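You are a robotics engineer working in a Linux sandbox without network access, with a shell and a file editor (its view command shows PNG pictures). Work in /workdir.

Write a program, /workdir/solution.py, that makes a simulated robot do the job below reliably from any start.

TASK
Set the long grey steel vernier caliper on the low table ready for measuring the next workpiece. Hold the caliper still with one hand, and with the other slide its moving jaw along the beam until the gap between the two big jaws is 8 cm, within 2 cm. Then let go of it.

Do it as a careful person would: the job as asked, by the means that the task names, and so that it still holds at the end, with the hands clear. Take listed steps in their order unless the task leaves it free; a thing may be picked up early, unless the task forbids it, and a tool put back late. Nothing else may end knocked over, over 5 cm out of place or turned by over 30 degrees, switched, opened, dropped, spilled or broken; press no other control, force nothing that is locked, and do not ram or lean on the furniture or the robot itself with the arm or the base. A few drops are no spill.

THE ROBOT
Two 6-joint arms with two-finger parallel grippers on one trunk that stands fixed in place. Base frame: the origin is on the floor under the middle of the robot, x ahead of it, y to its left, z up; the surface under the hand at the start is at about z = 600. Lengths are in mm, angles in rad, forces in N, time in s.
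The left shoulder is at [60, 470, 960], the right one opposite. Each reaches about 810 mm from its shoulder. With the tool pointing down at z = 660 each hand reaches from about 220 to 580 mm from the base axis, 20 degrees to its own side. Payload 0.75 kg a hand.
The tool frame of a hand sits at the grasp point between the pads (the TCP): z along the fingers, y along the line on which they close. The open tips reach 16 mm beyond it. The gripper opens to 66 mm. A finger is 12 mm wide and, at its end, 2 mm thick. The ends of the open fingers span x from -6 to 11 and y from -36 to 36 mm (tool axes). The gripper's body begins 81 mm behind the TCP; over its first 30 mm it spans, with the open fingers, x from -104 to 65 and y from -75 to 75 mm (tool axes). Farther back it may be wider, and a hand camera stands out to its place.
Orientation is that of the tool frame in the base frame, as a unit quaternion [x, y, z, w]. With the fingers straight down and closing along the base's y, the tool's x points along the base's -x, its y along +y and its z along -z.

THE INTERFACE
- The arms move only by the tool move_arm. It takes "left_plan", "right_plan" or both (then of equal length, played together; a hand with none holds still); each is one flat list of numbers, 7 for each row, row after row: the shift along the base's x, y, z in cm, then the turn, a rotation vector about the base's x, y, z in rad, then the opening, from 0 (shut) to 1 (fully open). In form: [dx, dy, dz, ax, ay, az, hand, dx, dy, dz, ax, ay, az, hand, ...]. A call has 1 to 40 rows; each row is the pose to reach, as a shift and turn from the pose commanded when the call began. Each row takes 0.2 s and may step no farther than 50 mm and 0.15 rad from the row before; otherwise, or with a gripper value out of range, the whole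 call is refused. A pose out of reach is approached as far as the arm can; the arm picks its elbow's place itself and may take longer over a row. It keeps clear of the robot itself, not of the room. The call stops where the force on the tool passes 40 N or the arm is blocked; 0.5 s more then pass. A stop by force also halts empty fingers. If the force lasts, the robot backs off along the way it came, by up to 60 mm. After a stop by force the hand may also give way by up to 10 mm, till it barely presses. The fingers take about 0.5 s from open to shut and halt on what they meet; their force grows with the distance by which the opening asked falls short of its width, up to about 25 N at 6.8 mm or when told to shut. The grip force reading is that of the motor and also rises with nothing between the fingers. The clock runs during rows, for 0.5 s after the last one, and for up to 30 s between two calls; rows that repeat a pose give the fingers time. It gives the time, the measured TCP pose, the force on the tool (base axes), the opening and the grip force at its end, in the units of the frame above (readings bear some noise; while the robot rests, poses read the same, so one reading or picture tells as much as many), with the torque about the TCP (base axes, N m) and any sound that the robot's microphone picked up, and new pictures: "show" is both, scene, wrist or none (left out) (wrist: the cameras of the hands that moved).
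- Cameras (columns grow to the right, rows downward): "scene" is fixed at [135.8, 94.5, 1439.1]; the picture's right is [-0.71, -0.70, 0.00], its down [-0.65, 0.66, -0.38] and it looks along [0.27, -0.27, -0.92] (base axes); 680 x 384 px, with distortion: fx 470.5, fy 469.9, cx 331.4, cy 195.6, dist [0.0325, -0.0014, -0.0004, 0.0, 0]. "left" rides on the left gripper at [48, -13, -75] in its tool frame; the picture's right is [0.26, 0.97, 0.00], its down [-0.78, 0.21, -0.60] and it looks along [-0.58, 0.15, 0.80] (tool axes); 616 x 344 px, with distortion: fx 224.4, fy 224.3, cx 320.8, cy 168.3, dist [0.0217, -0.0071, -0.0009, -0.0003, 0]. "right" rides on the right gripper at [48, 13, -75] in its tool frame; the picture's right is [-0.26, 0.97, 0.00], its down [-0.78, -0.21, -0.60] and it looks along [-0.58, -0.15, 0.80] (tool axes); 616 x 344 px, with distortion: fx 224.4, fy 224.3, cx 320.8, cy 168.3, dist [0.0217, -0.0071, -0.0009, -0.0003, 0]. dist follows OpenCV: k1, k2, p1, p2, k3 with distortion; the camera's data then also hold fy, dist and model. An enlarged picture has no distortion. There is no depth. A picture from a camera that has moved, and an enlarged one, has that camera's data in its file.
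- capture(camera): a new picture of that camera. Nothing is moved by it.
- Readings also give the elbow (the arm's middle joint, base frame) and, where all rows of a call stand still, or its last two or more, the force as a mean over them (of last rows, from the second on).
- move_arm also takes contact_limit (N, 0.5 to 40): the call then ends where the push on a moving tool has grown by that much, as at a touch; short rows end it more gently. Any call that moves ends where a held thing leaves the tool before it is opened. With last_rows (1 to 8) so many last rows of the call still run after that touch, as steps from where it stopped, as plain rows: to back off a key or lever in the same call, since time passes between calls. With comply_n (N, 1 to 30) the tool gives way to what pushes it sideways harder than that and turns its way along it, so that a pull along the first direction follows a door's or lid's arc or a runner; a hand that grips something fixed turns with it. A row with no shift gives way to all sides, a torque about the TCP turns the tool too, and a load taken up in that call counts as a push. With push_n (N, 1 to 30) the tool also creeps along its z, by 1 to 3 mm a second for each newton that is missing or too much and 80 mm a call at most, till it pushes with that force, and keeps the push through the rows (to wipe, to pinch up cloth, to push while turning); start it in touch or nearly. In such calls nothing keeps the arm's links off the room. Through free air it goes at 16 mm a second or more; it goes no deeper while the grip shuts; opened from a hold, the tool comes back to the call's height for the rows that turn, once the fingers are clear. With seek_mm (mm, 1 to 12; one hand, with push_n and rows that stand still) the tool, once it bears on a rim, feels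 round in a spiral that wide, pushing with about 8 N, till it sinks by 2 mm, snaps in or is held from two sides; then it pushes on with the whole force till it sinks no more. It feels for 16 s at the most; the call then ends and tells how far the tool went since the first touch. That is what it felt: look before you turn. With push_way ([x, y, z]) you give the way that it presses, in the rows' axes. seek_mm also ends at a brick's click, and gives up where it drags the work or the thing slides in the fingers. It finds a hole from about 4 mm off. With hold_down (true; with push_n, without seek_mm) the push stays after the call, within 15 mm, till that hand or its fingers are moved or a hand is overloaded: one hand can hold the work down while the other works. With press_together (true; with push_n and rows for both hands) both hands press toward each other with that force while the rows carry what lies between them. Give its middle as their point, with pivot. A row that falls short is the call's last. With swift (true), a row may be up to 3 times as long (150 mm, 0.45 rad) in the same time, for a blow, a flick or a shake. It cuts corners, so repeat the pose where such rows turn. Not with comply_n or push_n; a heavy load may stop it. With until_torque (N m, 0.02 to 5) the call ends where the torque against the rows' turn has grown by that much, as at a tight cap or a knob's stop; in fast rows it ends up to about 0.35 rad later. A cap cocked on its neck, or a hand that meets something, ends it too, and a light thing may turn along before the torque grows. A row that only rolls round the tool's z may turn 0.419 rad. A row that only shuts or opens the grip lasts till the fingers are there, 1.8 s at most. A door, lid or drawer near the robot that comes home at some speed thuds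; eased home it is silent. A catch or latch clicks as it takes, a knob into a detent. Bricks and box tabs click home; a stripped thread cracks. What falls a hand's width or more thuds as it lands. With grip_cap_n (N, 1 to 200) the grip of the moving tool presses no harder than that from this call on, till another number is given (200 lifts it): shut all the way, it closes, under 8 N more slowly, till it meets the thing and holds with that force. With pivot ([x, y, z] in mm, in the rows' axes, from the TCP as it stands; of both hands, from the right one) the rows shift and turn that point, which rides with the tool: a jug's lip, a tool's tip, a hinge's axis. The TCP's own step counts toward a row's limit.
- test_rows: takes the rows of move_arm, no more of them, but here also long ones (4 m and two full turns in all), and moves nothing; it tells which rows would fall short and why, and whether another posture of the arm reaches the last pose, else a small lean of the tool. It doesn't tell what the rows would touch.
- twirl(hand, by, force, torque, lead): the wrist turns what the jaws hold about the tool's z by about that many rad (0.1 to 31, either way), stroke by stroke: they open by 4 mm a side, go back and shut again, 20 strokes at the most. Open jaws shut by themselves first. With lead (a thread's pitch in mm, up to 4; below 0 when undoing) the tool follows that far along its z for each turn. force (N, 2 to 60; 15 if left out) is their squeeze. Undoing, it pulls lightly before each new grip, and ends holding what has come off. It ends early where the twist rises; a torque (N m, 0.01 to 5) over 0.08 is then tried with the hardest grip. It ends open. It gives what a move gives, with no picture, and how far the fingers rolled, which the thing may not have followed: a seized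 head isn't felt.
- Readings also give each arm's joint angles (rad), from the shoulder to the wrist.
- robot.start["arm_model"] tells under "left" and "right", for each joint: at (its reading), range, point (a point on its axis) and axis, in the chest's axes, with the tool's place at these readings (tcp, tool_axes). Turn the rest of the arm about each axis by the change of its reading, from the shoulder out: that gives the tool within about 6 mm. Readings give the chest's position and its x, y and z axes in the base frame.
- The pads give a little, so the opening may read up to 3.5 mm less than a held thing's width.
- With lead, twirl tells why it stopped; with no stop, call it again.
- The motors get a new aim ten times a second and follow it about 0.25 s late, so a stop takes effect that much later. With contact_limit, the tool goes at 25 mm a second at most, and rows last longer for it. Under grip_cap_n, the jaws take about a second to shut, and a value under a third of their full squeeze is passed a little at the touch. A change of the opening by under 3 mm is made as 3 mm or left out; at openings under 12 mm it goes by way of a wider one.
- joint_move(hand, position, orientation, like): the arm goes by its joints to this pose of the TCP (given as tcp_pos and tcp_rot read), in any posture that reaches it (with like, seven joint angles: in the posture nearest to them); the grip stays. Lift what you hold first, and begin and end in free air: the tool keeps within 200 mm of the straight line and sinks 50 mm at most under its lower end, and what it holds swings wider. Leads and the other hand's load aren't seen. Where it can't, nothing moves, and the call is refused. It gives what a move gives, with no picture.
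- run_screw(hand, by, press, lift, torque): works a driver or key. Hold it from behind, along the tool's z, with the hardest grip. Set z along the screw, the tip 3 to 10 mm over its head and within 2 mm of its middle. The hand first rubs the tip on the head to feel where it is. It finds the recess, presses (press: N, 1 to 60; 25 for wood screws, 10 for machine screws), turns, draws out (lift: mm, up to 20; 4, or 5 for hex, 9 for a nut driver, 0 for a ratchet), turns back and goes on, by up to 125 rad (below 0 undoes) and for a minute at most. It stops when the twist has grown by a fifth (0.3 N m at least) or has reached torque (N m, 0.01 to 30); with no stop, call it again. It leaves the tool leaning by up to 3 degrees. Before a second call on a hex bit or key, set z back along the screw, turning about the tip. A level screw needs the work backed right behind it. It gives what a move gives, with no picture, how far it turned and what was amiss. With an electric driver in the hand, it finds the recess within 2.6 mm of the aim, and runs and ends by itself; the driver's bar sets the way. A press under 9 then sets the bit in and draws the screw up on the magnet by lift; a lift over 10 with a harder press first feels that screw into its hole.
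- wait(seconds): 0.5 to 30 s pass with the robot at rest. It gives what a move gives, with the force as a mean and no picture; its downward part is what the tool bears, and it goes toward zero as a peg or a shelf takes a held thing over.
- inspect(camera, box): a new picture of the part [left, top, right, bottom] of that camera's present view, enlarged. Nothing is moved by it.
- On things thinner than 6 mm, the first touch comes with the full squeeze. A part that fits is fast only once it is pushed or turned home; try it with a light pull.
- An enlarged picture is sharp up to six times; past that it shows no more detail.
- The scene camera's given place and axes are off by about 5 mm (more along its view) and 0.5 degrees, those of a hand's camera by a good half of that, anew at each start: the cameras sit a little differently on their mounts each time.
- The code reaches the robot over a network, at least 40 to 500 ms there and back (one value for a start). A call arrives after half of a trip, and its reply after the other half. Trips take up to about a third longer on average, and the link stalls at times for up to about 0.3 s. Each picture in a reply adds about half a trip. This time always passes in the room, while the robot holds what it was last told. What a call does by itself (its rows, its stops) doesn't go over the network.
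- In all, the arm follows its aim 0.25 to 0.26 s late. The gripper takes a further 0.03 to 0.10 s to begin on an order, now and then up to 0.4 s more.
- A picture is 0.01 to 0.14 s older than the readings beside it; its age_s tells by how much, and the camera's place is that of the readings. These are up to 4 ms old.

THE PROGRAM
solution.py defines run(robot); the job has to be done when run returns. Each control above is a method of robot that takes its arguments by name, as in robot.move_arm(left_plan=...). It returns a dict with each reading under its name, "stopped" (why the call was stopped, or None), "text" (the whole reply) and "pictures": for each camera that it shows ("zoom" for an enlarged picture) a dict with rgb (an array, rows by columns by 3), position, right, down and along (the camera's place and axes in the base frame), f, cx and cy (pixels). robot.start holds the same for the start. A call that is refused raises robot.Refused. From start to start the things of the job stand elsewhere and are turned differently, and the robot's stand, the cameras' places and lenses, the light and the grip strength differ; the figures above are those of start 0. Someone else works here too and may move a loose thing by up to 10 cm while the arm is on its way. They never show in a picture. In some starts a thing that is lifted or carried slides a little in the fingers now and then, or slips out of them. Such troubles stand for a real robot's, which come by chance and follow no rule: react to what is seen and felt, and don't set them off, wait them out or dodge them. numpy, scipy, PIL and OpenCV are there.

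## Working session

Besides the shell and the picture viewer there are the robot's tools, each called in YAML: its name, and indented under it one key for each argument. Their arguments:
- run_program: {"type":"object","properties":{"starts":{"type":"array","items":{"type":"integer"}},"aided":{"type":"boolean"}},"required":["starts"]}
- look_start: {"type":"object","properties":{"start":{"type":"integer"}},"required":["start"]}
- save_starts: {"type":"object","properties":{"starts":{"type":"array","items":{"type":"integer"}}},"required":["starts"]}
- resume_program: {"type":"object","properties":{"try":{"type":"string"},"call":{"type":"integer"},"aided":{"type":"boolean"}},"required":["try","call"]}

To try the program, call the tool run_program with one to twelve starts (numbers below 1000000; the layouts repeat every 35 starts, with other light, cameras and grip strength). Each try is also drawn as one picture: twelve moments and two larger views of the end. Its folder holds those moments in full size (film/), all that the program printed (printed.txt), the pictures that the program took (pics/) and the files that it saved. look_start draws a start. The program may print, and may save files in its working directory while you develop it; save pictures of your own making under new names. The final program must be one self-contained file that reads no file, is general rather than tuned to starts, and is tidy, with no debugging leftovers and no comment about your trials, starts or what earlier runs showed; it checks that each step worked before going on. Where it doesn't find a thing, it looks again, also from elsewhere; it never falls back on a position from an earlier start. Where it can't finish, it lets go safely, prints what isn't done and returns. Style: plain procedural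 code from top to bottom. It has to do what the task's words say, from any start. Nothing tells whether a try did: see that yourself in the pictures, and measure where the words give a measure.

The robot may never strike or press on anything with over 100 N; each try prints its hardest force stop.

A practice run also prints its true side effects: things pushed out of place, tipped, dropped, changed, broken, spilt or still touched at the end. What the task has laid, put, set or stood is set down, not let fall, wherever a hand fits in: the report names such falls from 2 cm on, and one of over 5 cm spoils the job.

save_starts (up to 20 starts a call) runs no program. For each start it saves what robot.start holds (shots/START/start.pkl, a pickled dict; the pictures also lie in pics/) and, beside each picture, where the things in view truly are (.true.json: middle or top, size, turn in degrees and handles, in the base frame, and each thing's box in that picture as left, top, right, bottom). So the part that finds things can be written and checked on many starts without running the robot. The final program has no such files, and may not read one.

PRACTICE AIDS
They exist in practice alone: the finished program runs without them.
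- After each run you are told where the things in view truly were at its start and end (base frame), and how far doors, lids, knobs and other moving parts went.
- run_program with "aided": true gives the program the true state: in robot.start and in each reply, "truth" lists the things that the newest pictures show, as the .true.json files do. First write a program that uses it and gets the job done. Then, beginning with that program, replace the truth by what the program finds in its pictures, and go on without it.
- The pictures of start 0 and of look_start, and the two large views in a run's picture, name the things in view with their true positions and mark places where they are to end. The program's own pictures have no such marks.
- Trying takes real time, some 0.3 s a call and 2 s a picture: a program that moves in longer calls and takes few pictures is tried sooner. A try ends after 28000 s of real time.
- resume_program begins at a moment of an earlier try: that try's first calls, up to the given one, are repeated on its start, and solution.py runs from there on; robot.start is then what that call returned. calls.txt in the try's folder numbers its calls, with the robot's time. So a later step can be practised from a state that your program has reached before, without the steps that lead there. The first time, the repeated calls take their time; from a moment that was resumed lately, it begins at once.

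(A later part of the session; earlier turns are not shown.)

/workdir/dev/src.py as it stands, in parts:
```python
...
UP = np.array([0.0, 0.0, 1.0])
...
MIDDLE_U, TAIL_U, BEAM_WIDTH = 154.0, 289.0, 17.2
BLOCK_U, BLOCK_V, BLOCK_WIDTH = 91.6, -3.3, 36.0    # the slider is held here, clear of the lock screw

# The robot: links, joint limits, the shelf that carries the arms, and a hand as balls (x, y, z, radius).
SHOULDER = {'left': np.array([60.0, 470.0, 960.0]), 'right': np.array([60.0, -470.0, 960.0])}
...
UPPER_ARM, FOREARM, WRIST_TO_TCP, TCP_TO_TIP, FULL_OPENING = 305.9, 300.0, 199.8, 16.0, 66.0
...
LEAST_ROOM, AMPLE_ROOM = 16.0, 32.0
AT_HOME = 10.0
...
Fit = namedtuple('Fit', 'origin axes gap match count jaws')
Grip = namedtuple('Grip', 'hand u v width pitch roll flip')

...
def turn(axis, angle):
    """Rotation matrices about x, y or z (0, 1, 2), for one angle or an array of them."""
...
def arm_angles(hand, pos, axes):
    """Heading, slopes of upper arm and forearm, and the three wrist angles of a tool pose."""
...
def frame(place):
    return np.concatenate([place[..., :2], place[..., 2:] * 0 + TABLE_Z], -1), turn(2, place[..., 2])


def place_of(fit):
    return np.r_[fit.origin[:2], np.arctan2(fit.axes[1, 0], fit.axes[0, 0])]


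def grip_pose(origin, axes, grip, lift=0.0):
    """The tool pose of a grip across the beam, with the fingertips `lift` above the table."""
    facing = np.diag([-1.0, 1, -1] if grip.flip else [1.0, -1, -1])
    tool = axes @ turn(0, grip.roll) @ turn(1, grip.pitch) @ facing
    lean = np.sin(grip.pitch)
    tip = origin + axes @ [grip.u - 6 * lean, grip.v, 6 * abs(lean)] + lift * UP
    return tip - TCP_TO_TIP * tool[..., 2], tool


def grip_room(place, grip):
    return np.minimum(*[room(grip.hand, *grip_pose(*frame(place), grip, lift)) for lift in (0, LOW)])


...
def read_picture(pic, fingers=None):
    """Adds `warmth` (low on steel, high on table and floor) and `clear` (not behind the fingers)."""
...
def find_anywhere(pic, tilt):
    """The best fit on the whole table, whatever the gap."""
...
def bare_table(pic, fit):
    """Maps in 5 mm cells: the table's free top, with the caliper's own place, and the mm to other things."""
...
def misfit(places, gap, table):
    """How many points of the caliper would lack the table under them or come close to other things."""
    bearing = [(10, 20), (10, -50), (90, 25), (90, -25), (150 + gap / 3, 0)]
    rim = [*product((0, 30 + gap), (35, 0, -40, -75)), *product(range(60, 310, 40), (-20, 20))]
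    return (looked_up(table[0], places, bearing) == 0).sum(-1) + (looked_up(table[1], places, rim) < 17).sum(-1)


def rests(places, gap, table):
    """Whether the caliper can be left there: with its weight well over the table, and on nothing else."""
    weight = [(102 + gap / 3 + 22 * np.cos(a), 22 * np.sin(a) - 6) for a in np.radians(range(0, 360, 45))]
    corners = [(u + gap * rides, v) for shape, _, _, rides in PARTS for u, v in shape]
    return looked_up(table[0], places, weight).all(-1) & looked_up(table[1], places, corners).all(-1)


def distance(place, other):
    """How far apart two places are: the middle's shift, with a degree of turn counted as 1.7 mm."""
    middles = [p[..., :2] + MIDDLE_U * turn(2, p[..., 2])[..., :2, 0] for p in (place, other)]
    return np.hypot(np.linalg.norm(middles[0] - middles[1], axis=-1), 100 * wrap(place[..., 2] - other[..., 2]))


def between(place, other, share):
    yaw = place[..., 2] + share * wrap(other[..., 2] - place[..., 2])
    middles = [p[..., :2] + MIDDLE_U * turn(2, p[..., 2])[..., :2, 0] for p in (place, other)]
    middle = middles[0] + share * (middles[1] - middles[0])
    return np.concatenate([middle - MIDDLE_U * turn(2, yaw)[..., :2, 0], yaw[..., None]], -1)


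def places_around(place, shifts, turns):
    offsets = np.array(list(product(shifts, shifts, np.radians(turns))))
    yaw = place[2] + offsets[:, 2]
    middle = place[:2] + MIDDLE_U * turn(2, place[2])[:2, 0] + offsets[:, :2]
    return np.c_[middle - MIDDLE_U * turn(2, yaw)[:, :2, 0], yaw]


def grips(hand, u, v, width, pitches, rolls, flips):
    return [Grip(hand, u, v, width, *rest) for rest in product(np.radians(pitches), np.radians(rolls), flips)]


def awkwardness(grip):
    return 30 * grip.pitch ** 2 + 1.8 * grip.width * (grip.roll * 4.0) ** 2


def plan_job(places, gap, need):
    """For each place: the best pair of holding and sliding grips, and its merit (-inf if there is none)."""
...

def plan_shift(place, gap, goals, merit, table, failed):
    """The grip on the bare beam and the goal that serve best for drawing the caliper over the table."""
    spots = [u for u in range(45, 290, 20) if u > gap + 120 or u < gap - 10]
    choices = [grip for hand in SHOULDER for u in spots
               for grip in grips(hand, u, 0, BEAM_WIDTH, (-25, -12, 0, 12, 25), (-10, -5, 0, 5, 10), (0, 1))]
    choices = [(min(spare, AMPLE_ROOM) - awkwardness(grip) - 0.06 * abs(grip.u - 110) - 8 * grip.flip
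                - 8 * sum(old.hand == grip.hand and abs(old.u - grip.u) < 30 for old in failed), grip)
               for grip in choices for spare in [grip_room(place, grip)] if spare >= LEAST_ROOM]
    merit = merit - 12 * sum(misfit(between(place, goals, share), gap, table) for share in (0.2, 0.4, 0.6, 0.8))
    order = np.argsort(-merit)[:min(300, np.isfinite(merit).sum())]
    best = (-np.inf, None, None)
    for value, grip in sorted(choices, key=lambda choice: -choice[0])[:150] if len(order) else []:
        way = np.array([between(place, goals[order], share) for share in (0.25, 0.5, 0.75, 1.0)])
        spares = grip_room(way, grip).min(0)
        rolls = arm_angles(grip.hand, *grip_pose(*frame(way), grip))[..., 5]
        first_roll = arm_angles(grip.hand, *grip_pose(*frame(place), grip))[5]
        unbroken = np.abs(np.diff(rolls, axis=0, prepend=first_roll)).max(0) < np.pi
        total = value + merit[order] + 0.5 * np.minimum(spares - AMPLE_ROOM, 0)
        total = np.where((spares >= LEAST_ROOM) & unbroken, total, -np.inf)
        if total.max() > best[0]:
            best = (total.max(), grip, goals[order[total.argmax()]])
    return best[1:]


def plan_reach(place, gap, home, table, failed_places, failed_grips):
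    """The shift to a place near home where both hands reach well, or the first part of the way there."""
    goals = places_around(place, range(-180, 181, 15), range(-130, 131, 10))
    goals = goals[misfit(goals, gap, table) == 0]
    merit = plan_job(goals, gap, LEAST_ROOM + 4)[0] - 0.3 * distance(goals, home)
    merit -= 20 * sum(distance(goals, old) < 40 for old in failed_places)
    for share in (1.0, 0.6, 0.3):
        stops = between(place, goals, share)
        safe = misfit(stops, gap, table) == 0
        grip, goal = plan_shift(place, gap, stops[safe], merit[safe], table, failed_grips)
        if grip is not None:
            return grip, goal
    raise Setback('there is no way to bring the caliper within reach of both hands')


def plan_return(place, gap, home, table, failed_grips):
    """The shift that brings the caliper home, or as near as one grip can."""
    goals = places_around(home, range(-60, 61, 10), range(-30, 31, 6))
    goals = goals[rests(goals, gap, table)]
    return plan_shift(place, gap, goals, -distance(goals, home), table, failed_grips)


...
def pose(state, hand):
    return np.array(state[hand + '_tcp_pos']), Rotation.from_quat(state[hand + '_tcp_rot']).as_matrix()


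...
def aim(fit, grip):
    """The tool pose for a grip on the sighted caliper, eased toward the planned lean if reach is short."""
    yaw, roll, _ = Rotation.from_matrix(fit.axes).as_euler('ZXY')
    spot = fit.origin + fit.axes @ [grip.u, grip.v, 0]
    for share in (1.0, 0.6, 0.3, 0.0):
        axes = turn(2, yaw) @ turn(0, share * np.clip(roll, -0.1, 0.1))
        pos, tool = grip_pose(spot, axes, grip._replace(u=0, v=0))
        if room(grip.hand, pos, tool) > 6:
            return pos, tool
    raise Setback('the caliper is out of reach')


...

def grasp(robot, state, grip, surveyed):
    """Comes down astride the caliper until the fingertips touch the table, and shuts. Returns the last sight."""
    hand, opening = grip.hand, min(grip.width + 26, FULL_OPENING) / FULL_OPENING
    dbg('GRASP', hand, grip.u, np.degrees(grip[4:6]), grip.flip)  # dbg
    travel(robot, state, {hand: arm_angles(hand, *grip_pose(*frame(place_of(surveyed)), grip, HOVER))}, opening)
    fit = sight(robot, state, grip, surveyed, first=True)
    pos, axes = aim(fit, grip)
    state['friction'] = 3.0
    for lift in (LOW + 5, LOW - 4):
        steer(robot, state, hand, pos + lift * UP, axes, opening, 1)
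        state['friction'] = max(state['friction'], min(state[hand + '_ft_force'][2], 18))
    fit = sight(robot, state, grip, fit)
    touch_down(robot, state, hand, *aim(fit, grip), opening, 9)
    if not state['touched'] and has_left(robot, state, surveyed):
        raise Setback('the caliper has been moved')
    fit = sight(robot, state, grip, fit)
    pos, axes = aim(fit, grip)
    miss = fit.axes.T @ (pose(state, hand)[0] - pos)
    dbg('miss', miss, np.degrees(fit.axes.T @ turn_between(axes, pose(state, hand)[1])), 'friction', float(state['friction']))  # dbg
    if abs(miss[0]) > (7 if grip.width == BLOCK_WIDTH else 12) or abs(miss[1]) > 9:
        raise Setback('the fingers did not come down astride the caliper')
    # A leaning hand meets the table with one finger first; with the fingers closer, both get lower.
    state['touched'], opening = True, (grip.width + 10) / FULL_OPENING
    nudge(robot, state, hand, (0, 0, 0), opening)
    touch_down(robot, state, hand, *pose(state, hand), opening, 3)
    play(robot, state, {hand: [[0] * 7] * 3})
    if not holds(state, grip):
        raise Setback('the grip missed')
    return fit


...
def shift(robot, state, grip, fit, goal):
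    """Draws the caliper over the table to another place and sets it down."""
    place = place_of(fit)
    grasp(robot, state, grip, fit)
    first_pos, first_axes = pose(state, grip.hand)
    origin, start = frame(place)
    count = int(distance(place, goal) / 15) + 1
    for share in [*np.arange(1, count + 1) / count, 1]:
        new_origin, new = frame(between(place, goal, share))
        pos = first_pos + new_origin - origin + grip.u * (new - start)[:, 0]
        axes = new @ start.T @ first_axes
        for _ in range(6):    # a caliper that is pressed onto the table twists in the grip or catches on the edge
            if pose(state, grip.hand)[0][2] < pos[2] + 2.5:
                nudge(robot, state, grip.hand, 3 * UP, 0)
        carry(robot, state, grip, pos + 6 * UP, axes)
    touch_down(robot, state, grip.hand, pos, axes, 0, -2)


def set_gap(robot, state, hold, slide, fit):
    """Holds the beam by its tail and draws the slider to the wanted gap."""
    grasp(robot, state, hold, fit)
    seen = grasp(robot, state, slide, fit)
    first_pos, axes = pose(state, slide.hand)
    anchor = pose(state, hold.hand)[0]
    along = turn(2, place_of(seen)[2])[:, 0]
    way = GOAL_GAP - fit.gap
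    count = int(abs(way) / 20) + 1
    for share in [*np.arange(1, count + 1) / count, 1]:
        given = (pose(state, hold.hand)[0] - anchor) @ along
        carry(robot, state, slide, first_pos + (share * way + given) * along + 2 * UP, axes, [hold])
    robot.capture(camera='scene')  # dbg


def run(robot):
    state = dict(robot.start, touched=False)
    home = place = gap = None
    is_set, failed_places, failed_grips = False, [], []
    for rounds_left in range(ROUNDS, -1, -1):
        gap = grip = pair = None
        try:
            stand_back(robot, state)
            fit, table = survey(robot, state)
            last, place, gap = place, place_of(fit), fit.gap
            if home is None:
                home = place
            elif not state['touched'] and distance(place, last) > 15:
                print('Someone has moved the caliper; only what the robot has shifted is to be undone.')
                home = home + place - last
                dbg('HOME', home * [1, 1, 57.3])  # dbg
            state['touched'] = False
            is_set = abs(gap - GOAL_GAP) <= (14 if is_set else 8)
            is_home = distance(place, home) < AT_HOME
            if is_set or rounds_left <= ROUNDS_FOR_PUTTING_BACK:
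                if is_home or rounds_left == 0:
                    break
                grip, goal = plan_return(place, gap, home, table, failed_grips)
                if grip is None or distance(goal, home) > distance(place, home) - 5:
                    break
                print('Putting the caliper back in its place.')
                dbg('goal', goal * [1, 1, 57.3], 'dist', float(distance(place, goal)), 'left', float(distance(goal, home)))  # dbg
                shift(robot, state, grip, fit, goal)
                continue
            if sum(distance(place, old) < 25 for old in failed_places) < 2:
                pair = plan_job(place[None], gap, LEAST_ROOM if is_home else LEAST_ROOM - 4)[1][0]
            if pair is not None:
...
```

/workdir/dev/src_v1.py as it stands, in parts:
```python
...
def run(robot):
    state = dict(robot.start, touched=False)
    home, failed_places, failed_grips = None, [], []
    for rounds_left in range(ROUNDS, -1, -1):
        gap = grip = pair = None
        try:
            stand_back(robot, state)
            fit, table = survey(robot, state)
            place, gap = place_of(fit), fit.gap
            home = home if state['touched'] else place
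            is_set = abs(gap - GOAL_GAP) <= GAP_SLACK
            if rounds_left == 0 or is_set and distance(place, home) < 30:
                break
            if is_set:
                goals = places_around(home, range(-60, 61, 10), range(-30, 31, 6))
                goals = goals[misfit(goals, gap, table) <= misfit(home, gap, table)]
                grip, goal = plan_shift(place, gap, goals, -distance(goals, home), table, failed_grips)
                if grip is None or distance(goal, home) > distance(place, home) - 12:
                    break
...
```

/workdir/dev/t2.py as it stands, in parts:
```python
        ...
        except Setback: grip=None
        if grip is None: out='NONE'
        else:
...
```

```bash
cd /workdir/dev; cp src.py src_v2.py; python3 - <<'E'
s=open('src.py').read()
def rep(a,b,n=1):
    global s
    assert s.count(a)==n,(a,s.count(a))
    s=s.replace(a,b)
rep("""# the slider is held here, clear of the lock screw
""","""# the slider is held here, clear of the lock screw
JAWS_U, JAWS_V, JAWS_WIDTH = 19.2, -38.0, 35.5      # both big jaws together, while they are shut
""")
rep("Grip = namedtuple('Grip', 'hand u v width pitch roll flip')","Grip = namedtuple('Grip', 'hand u v width twist pitch roll flip')")
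rep('''    """The tool pose of a grip across the beam, with the fingertips `lift` above the table."""
    facing = np.diag([-1.0, 1, -1] if grip.flip else [1.0, -1, -1])
    tool = axes @ turn(0, grip.roll) @ turn(1, grip.pitch) @ facing
    lean = np.sin(grip.pitch)
    tip = origin + axes @ [grip.u - 6 * lean, grip.v, 6 * abs(lean)] + lift * UP
''','''    """The tool pose of a grip, with the fingertips `lift` above the table. Without twist it is across the beam."""
    spot, axes = origin + axes @ [grip.u, grip.v, 0], axes @ turn(2, grip.twist)
    facing = np.diag([-1.0, 1, -1] if grip.flip else [1.0, -1, -1])
    tool = axes @ turn(0, grip.roll) @ turn(1, grip.pitch) @ facing
    lean = np.sin(grip.pitch)
    tip = spot + axes @ [-6 * lean, 0, 6 * abs(lean)] + lift * UP
''')
rep('''def grips(hand, u, v, width, pitches, rolls, flips):
    return [Grip(hand, u, v, width, *rest) for rest in product(np.radians(pitches), np.radians(rolls), flips)]


def awkwardness(grip):
    return 30 * grip.pitch ** 2 + 1.8 * grip.width * (grip.roll * 4.0) ** 2
''','''def grips(hand, u, v, width, pitches, rolls, flips, twist=0.0):
    return [Grip(hand, u, v, width, twist, *rest) for rest in product(np.radians(pitches), np.radians(rolls), flips)]


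def awkwardness(grip):
    return 30 * grip.pitch ** 2 + 29 * grip.width * grip.roll ** 2 + 8 * grip.twist
''')
a=s.index('def plan_shift'); b=s.index('def plan_reach')
s=s[:a]+'''def drawing_grips(place, gap, failed):
    """The grips on the bare beam or the shut jaws that the arms reach, each with its merit, best first."""
    choices = []
    for hand in SHOULDER:
        for u in range(45, 290, 20):
            if u > gap + 120 or u < gap - 10:
                choices += grips(hand, u, 0, BEAM_WIDTH, (-25, -12, 0, 12, 25), (-10, -5, 0, 5, 10), (0, 1))
        if gap < 8:
            choices += grips(hand, JAWS_U, JAWS_V, JAWS_WIDTH, (-35, -25, 0, 25, 35), (-5, 0, 5), (0, 1), np.pi / 2)
    rated = []
    for grip in choices:
        spare = grip_room(place, grip)
        failures = sum(old.hand == grip.hand and abs(old.u - grip.u) < 30 for old in failed)
        if spare > 0:
            ease = min(spare, AMPLE_ROOM) - 3 * max(LEAST_ROOM - spare, 0) - awkwardness(grip)
            rated.append((ease - 0.06 * abs(grip.u - 110) - 8 * grip.flip - 8 * failures, grip))
    return sorted(rated, key=lambda choice: -choice[0])


def plan_shift(place, gap, goals, merit, table, failed):
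    """The grip and the goal that serve best for drawing the caliper over the table."""
    merit = merit - 12 * sum(misfit(between(place, goals, share), gap, table) for share in (0.2, 0.4, 0.6, 0.8))
    order = np.argsort(-merit)[:min(300, np.isfinite(merit).sum())]
    way = np.array([between(place, goals[order], share) for share in (0.25, 0.5, 0.75, 1.0)])
    best = (-np.inf, None, None)
    for value, grip in drawing_grips(place, gap, failed)[:150] if len(order) else []:
        spares = grip_room(way, grip).min(0)
        rolls = arm_angles(grip.hand, *grip_pose(*frame(way), grip))[..., 5]
        first_roll = arm_angles(grip.hand, *grip_pose(*frame(place), grip))[5]
        unbroken = np.abs(np.diff(rolls, axis=0, prepend=first_roll)).max(0) < np.pi
        total = value + merit[order] + 0.5 * np.minimum(spares - AMPLE_ROOM, 0)
        total = np.where((spares >= min(LEAST_ROOM, grip_room(place, grip))) & unbroken, total, -np.inf)
        if total.max() > best[0]:
            best = (total.max(), grip, goals[order[total.argmax()]])
    return best[1:]


'''+s[b:]
rep('''    goals = places_around(home, range(-60, 61, 10), range(-30, 31, 6))
    goals = goals[rests(goals, gap, table)]
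    return plan_shift(place, gap, goals, -distance(goals, home), table, failed_grips)
''','''    for share in (1.0, 0.6, 0.3):
        goals = places_around(between(place, home, share), range(-60, 61, 10), range(-30, 31, 6))
        goals = goals[rests(goals, gap, table) & (distance(goals, home) < distance(place, home) - 5)]
        grip, goal = plan_shift(place, gap, goals, -distance(goals, home), table, failed_grips)
        if grip is not None:
            break
    return grip, goal
''')
rep("Rotation.from_matrix(fit.axes).as_euler('ZXY')\n    spot","Rotation.from_matrix(fit.axes @ turn(2, grip.twist)).as_euler('ZXY')\n    spot")
rep("grip._replace(u=0, v=0))","grip._replace(u=0, v=0, twist=0))")
rep("np.degrees(grip[4:6]), grip.flip","np.degrees(grip[4:7]), grip.flip")
rep("def grasp(robot, state, grip, surveyed):","def grasp(robot, state, grip, surveyed, lies_loose=True):")
rep("if not state['touched'] and has_left","if lies_loose and has_left")
rep("miss = fit.axes.T @ (pose(state, hand)[0] - pos)","miss = (fit.axes @ turn(2, grip.twist)).T @ (pose(state, hand)[0] - pos)")
rep("(7 if grip.width == BLOCK_WIDTH else 12)","(12 if grip.width == BEAM_WIDTH else 7)")
rep("state['touched'], opening = True, (grip.width + 10) / FULL_OPENING","opening = (grip.width + 10) / FULL_OPENING")
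rep("grip.u * (new - start)[:, 0]","(new - start) @ [grip.u, grip.v, 0]")
rep("seen = grasp(robot, state, slide, fit)","seen = grasp(robot, state, slide, fit, lies_loose=False)")
rep("state = dict(robot.start, touched=False)","state = dict(robot.start)")
a=s.index("            last, place, gap = place"); b=s.index("            is_set = abs(gap")
s=s[:a]+"""            place, gap = place_of(fit), fit.gap
            home = place if home is None else home
"""+s[b:]
rep("if grip is None or distance(goal, home) > distance(place, home) - 5:","if grip is None:")
open('src.py','w').write(s)
E
cat > t10.py <<'E'
from src import *
import time,sys
from multiprocessing import Pool
def job(i):
    rng=np.random.default_rng(i+int(sys.argv[2]))
    s=pickle.load(open(f'../shots/{i}/start.pkl','rb')); pic=read_picture(s['pictures']['scene'])
    fit=find_anywhere(pic,0.005); table=bare_table(pic,fit); h=place_of(fit)
    G=lambda g:'%s%d/%d/%d/%d%s'%(g.hand[0],round(g.u),*np.degrees(g[4:7]).round(),'f'*g.flip)
    out=[]
    cases=[h]+([np.array([492,-198.7,np.radians(72.8)])] if i==16 else [])
    while len(cases)<int(sys.argv[1]):
        d=rng.uniform(45,100); al=np.radians(rng.uniform(-180,180)) if rng.random()<.3 else np.radians(rng.uniform(-90,70)); t=np.radians(rng.uniform(-28,28))
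        c=h[:2]+70*np.array([np.cos(h[2]),np.sin(h[2])])+d*np.array([np.cos(al),np.sin(al)])
        p=np.r_[c-70*np.array([np.cos(h[2]+t),np.sin(h[2]+t)]),h[2]+t]
        if rests(p[None],2,table)[0]: cases.append(p)
    for place in cases:
        line='%2d %-22s'%(i,np.round(place*[1,1,57.3])); ok=False;t0=time.time()
        for k in range(4):
            pair=plan_job(place[None],2,LEAST_ROOM if k==0 else 12)[1][0]
            if pair is not None: ok=True; line+=' JOB(%s %s)'%tuple(map(G,pair)); break
            try: grip,goal=plan_reach(place,2,h,table,[],[])
            except Setback: break
            line+=' %s>%d'%(G(grip),distance(place,goal)); place=goal
        if ok:
            for k in range(4):
                if distance(place,h)<AT_HOME: break
                grip,goal=plan_return(place,80,h,table,[])
                if grip is None: break
                line+=' %s>%d'%(G(grip),distance(place,goal)); place=goal
            line+=' left %d'%distance(place,h)+(' FAR' if distance(place,h)>20 else '')
        else: line+=' FAIL'
        out.append(line+' (%.0fs)'%(time.time()-t0))
    return out
with Pool(2) as p:
    for o in p.imap(job,range(20)): print('\n'.join(o),flush=True)
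E
OMP_NUM_THREADS=1 timeout 560 python3 t10.py 5 0
```

```text
 0 [251. -65.  19.]       r125/0/-12/5f>171 JOB(l289/0/30/7f r94/0/-10/4) r65/0/0/0f>102 r65/0/0/0f>100 r65/0/0/0>33 left 0 (3s)
 0 [170. -53.  -8.]       r125/0/12/0>145 JOB(r289/0/0/0f l94/0/-30/-4) r205/0/-12/5>168 r65/0/0/0f>65 r65/0/0/0f>24 r65/0/0/0f>14 left 0 (2s)
 0 [305.  17.  -9.]       l19/90/35/0>229 JOB(r289/0/0/0f l94/0/-30/-4) r205/0/-12/5>179 r65/0/0/0f>65 r65/0/0/0f>24 r65/0/0/0f>14 left 0 (2s)
 0 [ 318. -122.   15.]    r125/0/0/10>266 JOB(r289/0/0/0f l94/0/-30/0) l65/0/-12/-5f>196 r65/0/-12/0f>34 r65/0/0/0>10 left 0 (2s)
 0 [ 295. -122.   -0.]    r145/0/0/5>225 JOB(r289/0/0/0f l94/0/-30/0) r205/0/-12/5>164 r65/0/0/0f>65 r65/0/0/0f>24 r65/0/0/0f>14 left 0 (2s)
 1 [ 269. -145.   96.]    r125/0/-12/5>33 JOB(l289/0/0/0f r94/0/-30/4) r65/0/0/0>33 left 0 (2s)
 1 [ 326. -202.  121.]    r125/0/-12/0>106 JOB(l289/0/0/0f r94/0/-30/0) r65/0/0/0>41 left 0 (2s)
 1 [ 308. -103.   91.]    l145/0/12/0>50 JOB(l289/0/0/0f r94/0/-30/0) r65/0/0/0>39 left 0 (2s)
 1 [270. -69.  98.]       r125/0/-25/0>87 JOB(l289/0/0/0f r94/0/-30/0) r65/0/0/0>40 left 0 (2s)
 1 [ 313. -187.   93.]    JOB(l289/0/0/0f r94/0/-30/4) r65/0/0/0>65 left 0 (1s)
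 2 [ 454. -153.  175.]    FAIL (0s)
 2 [ 423. -125.  152.]    FAIL (0s)
 2 [ 508. -176.  155.]    FAIL (0s)
 2 [ 518. -170.  182.]    FAIL (0s)
 2 [492. -83. 190.]       FAIL (0s)
 3 [341. -64. 123.]       l145/0/0/0>67 JOB(l289/0/0/0f r94/0/-30/0) r45/0/0/-5>67 left 0 (2s)
 3 [330. -13. 127.]       l125/0/0/5>85 JOB(l289/0/0/0f r94/0/-30/0) r65/0/-12/0>48 left 0 (2s)
 3 [369. -84. 104.]       l145/0/0/0>69 JOB(l289/0/0/0f r94/0/-30/0) r45/0/0/-5>60 left 0 (2s)
 3 [ 408. -117.  124.]    l145/0/12/0>67 JOB(l289/0/0/0f r94/0/-30/0) r65/0/-12/0>66 left 0 (2s)
 3 [423.  -9. 148.]       l145/0/0/0>99 JOB(l289/0/0/0f r94/0/-30/0) r45/0/0/-5>61 left 0 (2s)
 4 [ 358. -113.  114.]    JOB(l289/0/0/7f r94/0/-30/-4) left 0 (0s)
 4 [370. -30.  91.]       l125/0/12/0>130 JOB(l289/0/0/0f r94/0/-30/0) r65/0/0/0>25 left 0 (1s)
 4 [399. -70.  96.]       l125/0/12/0>96 JOB(l289/0/0/0f r94/0/-30/0) r65/0/0/0>34 left 0 (1s)
 4 [411. -38. 113.]       l185/0/0/0>102 JOB(l289/0/0/0f r94/0/-30/0) r65/0/0/0>26 left 0 (1s)
 4 [376. -52. 107.]       l165/0/0/0>82 JOB(l289/0/0/0f r94/0/-30/0) r65/0/0/0>31 left 0 (1s)
 5 [ 378. -127.   88.]    l185/0/12/0>65 JOB(l289/0/0/0f r94/0/-30/0) r65/0/-12/0>65 left 0 (2s)
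 5 [ 452. -137.   76.]    r19/90/25/-5>122 JOB(l289/0/0/0f r94/0/-30/0) r65/0/-12/0>32 left 0 (1s)
 5 [ 392. -139.   63.]    r19/90/0/0>118 JOB(l289/0/0/0f r94/0/-30/0) r65/0/-12/0>51 left 0 (2s)
 5 [ 406. -112.   73.]    l285/0/12/-5>86 JOB(l289/0/0/0f r94/0/-30/0) r45/0/0/0>52 left 0 (2s)
 5 [442. -68. 107.]       l245/0/0/0>115 JOB(l289/0/0/0f r94/0/-30/0) r65/0/-12/0>64 left 0 (2s)
 6 [397. -92. 138.]       l165/0/12/0>67 JOB(l289/0/0/7f r94/0/-30/0) r65/0/0/-5>67 left 0 (2s)
 6 [ 455. -137.  131.]    l225/0/0/0>75 JOB(l289/0/0/0f r94/0/-30/0) r65/0/0/-5>69 left 0 (2s)
 6 [483. -70. 128.]       l165/0/12/0>102 JOB(l289/0/0/7f r94/0/-30/0) r65/0/0/-5>62 left 0 (2s)
 6 [332. -98. 158.]       r125/0/-25/0>151 JOB(l289/0/0/7f r94/0/-30/0) r65/0/0/-5>62 left 0 (2s)
 6 [442. -45. 154.]       l145/0/12/0>88 JOB(l289/0/0/7f r94/0/-30/0) r65/0/0/-5>62 left 0 (2s)
 7 [426. -90. 157.]       r125/0/-12/-5>99 JOB(l289/0/0/7f r94/0/-30/0) r65/0/0/0>99 left 0 (1s)
 7 [482. -62. 141.]       l145/0/12/0>93 JOB(l289/0/0/0f r94/0/-30/0) r65/0/0/0>109 left 0 (1s)
 7 [ 432. -130.  175.]    r125/0/-12/0>216 JOB(l289/0/0/0f r94/0/-30/0) r65/0/0/0>133 left 0 (1s)
 7 [485. -96. 160.]       r125/0/0/-5>115 JOB(l289/0/0/7f r94/0/-30/0) r65/0/0/0>94 left 0 (1s)
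 7 [529. -41. 184.]       r145/0/0/-10>182 JOB(l289/0/0/0f r94/0/-30/0) r65/0/0/0>105 left 0 (1s)
 8 [ 510. -144. -177.]    r125/0/-12/0>148 JOB(l289/0/10/-7f r94/0/-20/0) r65/0/0/0>148 left 0 (2s)
 8 [ 598. -184. -185.]    r145/0/0/0>245 JOB(r289/0/0/0f l94/0/-30/0) r205/0/0/0>181 left 0 (2s)
 8 [ 489.  -98. -182.]    r125/0/0/0>152 JOB(l289/0/0/0f r94/0/-30/0) r65/0/12/0>196 r65/0/12/0>10 left 0 (2s)
 8 [ 568. -127. -169.]    r125/0/0/0>214 JOB(l289/0/0/7f r94/0/-30/0) r65/0/0/0>182 left 0 (2s)
 8 [ 547. -179. -183.]    r145/0/0/0>220 JOB(r289/0/0/0f l94/0/-30/0) r205/0/0/0>186 left 0 (2s)
 9 [341. -72.  85.]       l125/0/12/0>77 JOB(l289/0/0/0f r94/0/-30/0) l205/0/0/0>77 left 0 (2s)
 9 [434. -15. 100.]       l125/0/12/0>139 JOB(l289/0/0/0f r94/0/-30/0) l205/0/0/0>63 left 0 (2s)
 9 [426.  -6. 108.]       l165/0/0/0>142 JOB(l289/0/0/0f r94/0/-30/0) l205/0/0/0>83 left 0 (2s)
 9 [359. -73.  60.]       l225/0/0/-10>134 JOB(l289/0/0/0f r94/0/-30/0) l205/0/0/0>65 left 0 (2s)
 9 [378. -29. 101.]       l185/0/0/0>107 JOB(l289/0/0/0f r94/0/-30/0) l205/0/0/0>68 left 0 (2s)
10 [485. -72. 163.]       r185/0/12/-5>179 JOB(r289/0/0/-7f l94/0/-30/0) r225/0/0/-5>179 left 0 (2s)
10 [427.  -7. 143.]       l125/0/0/0>213 JOB(r289/0/0/0f l94/0/-30/0) r225/0/0/0>203 left 0 (1s)
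10 [515.  19. 182.]       l205/0/0/5>164 JOB(r289/0/0/0f l94/0/-30/0) r205/0/12/0>199 left 0 (1s)
10 [531. -37. 154.]       l205/0/0/5>204 JOB(r289/0/10/-7f l94/0/-20/0) r225/0/0/-5>181 left 0 (1s)
10 [544.   9. 187.]       r225/0/12/0>171 JOB(r289/0/0/-7f l94/0/-30/0) r225/0/0/0>188 left 0 (1s)
11 [450. -14. 169.]       l145/0/0/5>139 JOB(r289/0/10/-7f l94/0/-20/0) l205/0/-12/5>139 left 0 (2s)
11 [488. -38. 142.]       l165/0/0/0>177 JOB(r289/0/10/-7f l94/0/-20/0) l205/0/-12/5>139 left 0 (2s)
11 [451. -90. 148.]       l145/0/12/5>201 JOB(r289/0/0/-7f l94/0/-30/-4) l205/0/-12/5>160 left 0 (2s)
11 [533. -64. 169.]       r185/0/12/-5>188 JOB(r289/0/0/-7f l94/0/-30/0) l205/0/0/5>146 left 0 (1s)
11 [398. -57. 185.]       l185/0/0/10>190 JOB(r289/0/0/7f l94/0/-30/4) l205/0/-12/5>137 left 0 (1s)
12 [ 490. -152.  153.]    r125/0/0/0>96 JOB(l289/0/0/7f r94/0/-30/0) r65/0/12/0>96 left 0 (2s)
12 [ 505. -116.  131.]    l205/0/12/0>75 JOB(l289/0/0/0f r94/0/-30/0) r65/0/12/-5>105 r205/0/0/0>22 left 0 (2s)
12 [ 533. -180.  150.]    r125/0/0/-5>154 JOB(l289/0/0/7f r94/0/-30/-4) r65/0/0/0>119 left 0 (2s)
12 [541. -58. 174.]       r165/0/0/-10>136 JOB(l289/0/0/7f r94/0/-30/0) r65/0/12/-5>108 r205/0/0/0>14 left 0 (2s)
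12 [ 544. -116.  174.]    r125/0/0/-5>155 JOB(l289/0/0/7f r94/0/-30/0) r65/0/12/0>100 left 9 (2s)
13 [450. -62. 132.]       l145/0/12/0>75 JOB(l289/0/0/0f r94/0/-30/0) l205/0/0/0>75 left 0 (2s)
13 [508. -12. 119.]       l125/0/12/0>174 JOB(l289/0/0/0f r94/0/-30/0) l205/0/0/0>82 left 0 (2s)
13 [469. -71. 104.]       l165/0/12/0>135 JOB(l289/0/0/0f r94/0/-30/0) l205/0/0/0>82 left 0 (2s)
13 [ 532. -112.  150.]    l265/0/0/5>149 JOB(l289/0/0/0f r94/0/-30/0) l205/0/0/0>81 left 0 (2s)
13 [483. -34. 127.]       l145/0/12/0>118 JOB(l289/0/0/0f r94/0/-30/0) l205/0/0/0>78 left 0 (2s)
14 [275. -85.  79.]       l125/0/12/0>56 JOB(l289/0/0/0f r94/0/-30/0) r65/0/-12/0>56 left 0 (1s)
14 [383. -51.  99.]       l125/0/12/0>96 JOB(l289/0/0/0f r94/0/-30/0) r65/0/-12/0>53 left 0 (2s)
14 [358. -44.  91.]       l125/0/12/0>87 JOB(l289/0/0/0f r94/0/-30/0) r65/0/-12/0>37 left 0 (1s)
14 [309. -39.  55.]       l205/0/0/0>128 JOB(l289/0/0/0f r94/0/-30/0) r65/0/-12/0>47 left 0 (2s)
14 [ 348. -121.   80.]    l225/0/0/0>84 JOB(l289/0/0/0f r94/0/-30/0) r65/0/-12/0>61 left 0 (2s)
15 [489.  21. 167.]       l125/0/12/0>139 JOB(l289/0/0/0f r94/0/-30/0) l205/0/0/0>139 left 0 (2s)
15 [501.  86. 158.]       l165/0/0/0>170 JOB(l289/0/0/0f r94/0/-30/0) l205/0/0/0>130 left 0 (2s)
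15 [548.  85. 186.]       l145/0/0/10>155 JOB(r289/0/0/-7f l94/0/-30/0) l65/0/12/5>167 l205/0/0/0>10 left 0 (2s)
15 [554.  66. 192.]       r285/0/0/-5>129 JOB(r289/0/0/-7f l94/0/-30/0) l65/0/12/5>155 l205/0/0/0>10 left 0 (2s)
15 [428.  -4. 158.]       l125/0/12/0>113 JOB(l289/0/0/0f r94/0/-30/0) l205/0/0/0>143 l205/0/0/0>10 left 0 (2s)
16 [ 447. -190.   94.]    l285/0/12/0>60 JOB(l289/0/0/0f r94/0/-30/0) r65/0/-12/0>60 left 0 (2s)
16 [ 492. -199.   73.]    r19/90/25/0>171 JOB(l289/0/0/0f r94/0/-30/0) r65/0/-12/0>64 left 0 (2s)
16 [ 414. -128.  114.]    l285/0/0/0>75 JOB(l289/0/0/0f r94/0/-30/4) r45/0/0/0>56 left 0 (2s)
16 [ 502. -132.  121.]    l285/0/0/0>75 JOB(l289/0/10/0f r94/0/-30/0) r65/0/-12/0>44 left 0 (2s)
16 [ 531. -154.   89.]    l285/0/25/-10>142 JOB(l289/0/10/0f r94/0/-30/0) r65/0/-12/0>38 left 0 (1s)
17 [465. -95. 153.]       l245/0/0/0>102 JOB(l289/0/0/0f r94/0/-30/0) l225/0/0/0>102 left 0 (2s)
17 [546. -70. 146.]       l245/0/0/0>136 JOB(l289/0/0/0f r94/0/-30/0) l225/0/0/0>115 l205/0/12/0>14 left 0 (2s)
17 [ 521. -108.  159.]    r265/0/0/0>189 JOB(r289/0/0/0f l94/0/-30/0) r225/0/0/-5>188 left 0 (2s)
17 [481. -85. 127.]       l165/0/12/0>105 JOB(l289/0/0/0f r94/0/-30/0) l245/0/0/0>112 left 0 (2s)
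17 [518. -97. 150.]       l265/0/0/0>133 JOB(l289/0/0/0f r94/0/-30/0) l225/0/0/0>109 left 0 (2s)
18 [400. -91. 103.]       l145/0/12/0>65 JOB(l289/0/0/0f r94/0/-30/0) l205/0/0/0>65 left 0 (2s)
18 [ 419. -139.   79.]    l285/0/0/-5>139 JOB(l289/0/0/0f r94/0/-30/0) l205/0/0/0>71 left 0 (2s)
18 [501. -67. 107.]       l185/0/12/0>155 JOB(l289/0/0/0f r94/0/-30/0) l205/0/0/0>71 left 0 (2s)
18 [ 443. -151.  116.]    l245/0/0/0>94 JOB(l289/0/0/0f r94/0/-30/0) l205/0/0/0>71 left 0 (2s)
18 [412.  -7.  76.]       l165/0/12/0>183 JOB(l289/0/0/0f r94/0/-30/0) l205/0/0/0>64 left 0 (2s)
19 [441. -92. 149.]       l165/0/12/0>92 JOB(l289/0/0/0f r94/0/-30/0) l205/0/0/0>92 left 0 (2s)
19 [493. -54. 151.]       l165/0/12/0>105 JOB(l289/0/0/0f r94/0/-30/0) l205/0/0/0>90 left 0 (2s)
19 [471. -42. 145.]       l145/0/12/0>97 JOB(l289/0/0/0f r94/0/-30/0) l205/0/0/0>95 l205/0/0/0>10 left 0 (2s)
19 [506. -57. 156.]       l225/0/0/0>121 JOB(l289/0/0/0f r94/0/-30/0) l205/0/0/0>99 left 0 (2s)
19 [517. -49. 172.]       l265/0/0/5>143 JOB(l289/0/0/0f r94/0/-30/0) l205/0/0/0>86 left 0 (2s)
```

```bash
cd /workdir/dev; cat t5.py | head -40; cat > t11.py <<'E'
from src import *
import sys
ims=[]
for i in map(int,sys.argv[1:]):
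    s=pickle.load(open(f'../shots/{i}/start.pkl','rb')); pic=read_picture(s['pictures']['scene'])
    fit=find_anywhere(pic,0.005); table=bare_table(pic,fit)
    im=np.zeros(table[0].shape+(3,),np.uint8); im[...,1]=table[0]*150; im[...,2]=(table[1]<1)*200
    im=cv2.resize(im.transpose(1,0,2)[::-1,::-1],(480,384),interpolation=0)
    ims.append(np.hstack([pic['rgb'][...,::-1],im]))
cv2.imwrite('a.png',np.vstack(ims))
E
python3 t11.py 2 0
```

```text
from src import *
import json,glob,sys
from PIL import Image
def loadpic(j):
    d=json.load(open(j)); d={k:(np.array(v) if isinstance(v,list) else v) for k,v in d.items()}
    d['rgb']=np.array(Image.open(j[:-4]+'png').convert('RGB')); return d
def drawmap(table,places):
    im=np.zeros(table[0].shape+(3,),np.uint8); im[...,1]=table[0]*150; im[...,2]=table[1]*150
    im=cv2.resize(im.transpose(1,0,2)[::-1,::-1],None,fx=4,fy=4,interpolation=0)
    for pl,col in zip(places,[(255,255,255),(255,255,0),(0,255,255)]):
        o,a=frame(pl)
        for sh,*_ in PARTS:
            c=o+np.array(sh)@a[:,:2].T
            cv2.polylines(im,[np.c_[(500-c[:,1])/5*4,(800-c[:,0])/5*4].astype(np.int32)],True,col,1)
    return im
if __name__=='__main__':
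    pic=read_picture(loadpic('../runs/010_start11/pics/199_scene.json'))
    fit=find_anywhere(pic,0.005); table=bare_table(pic,fit); home=np.array([501.7,-20.3,np.radians(-175.5)])
    print(misfit(home,78,table),misfit(place_of(fit),78,table))
    for h in SHOULDER:
        for u in (45,65,205,225,245):
            print(h,u,max((float(grip_room(home,g)),*np.degrees(g[4:6]).round(),g.flip) for g in grips(h,u,0,17,(-25,-12,0,12,25),(-10,-5,0,5,10),(0,1))))
    cv2.imwrite('a.png',drawmap(table,[place_of(fit),home]))
```

View /workdir/dev/a.png

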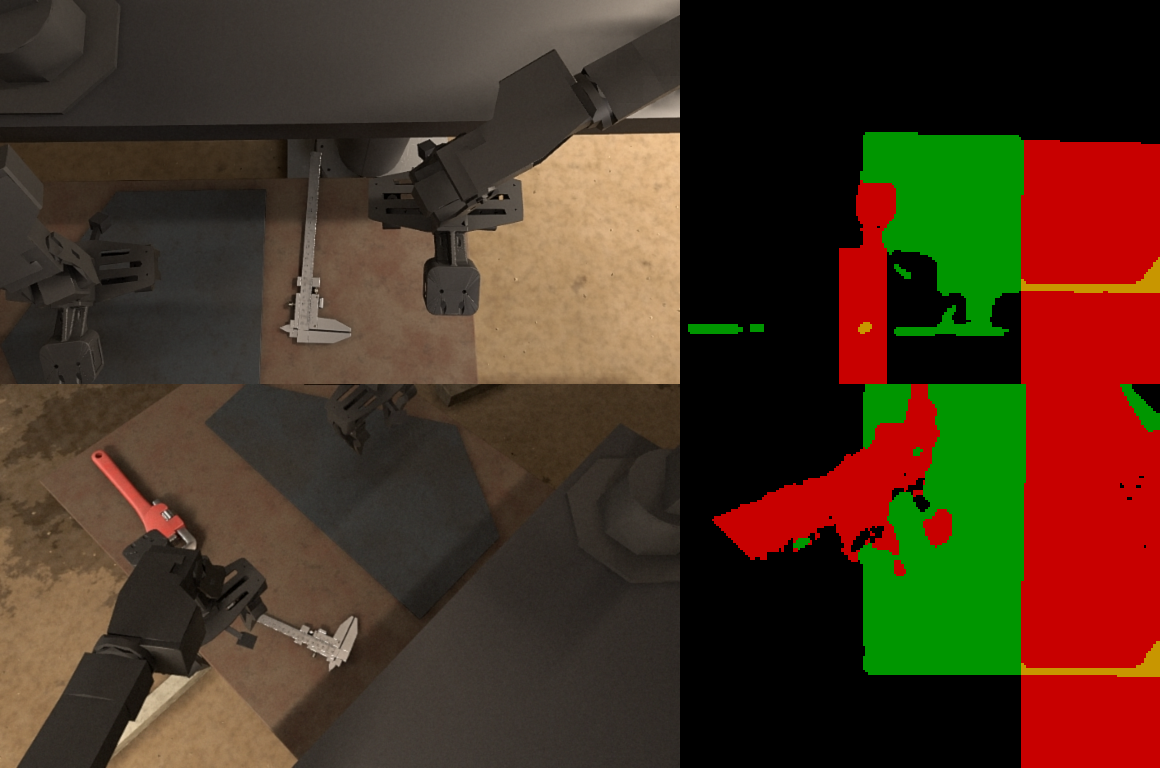

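```bash
cd /workdir; cp dev/src.py solution.py
```

```text
(no output)
```

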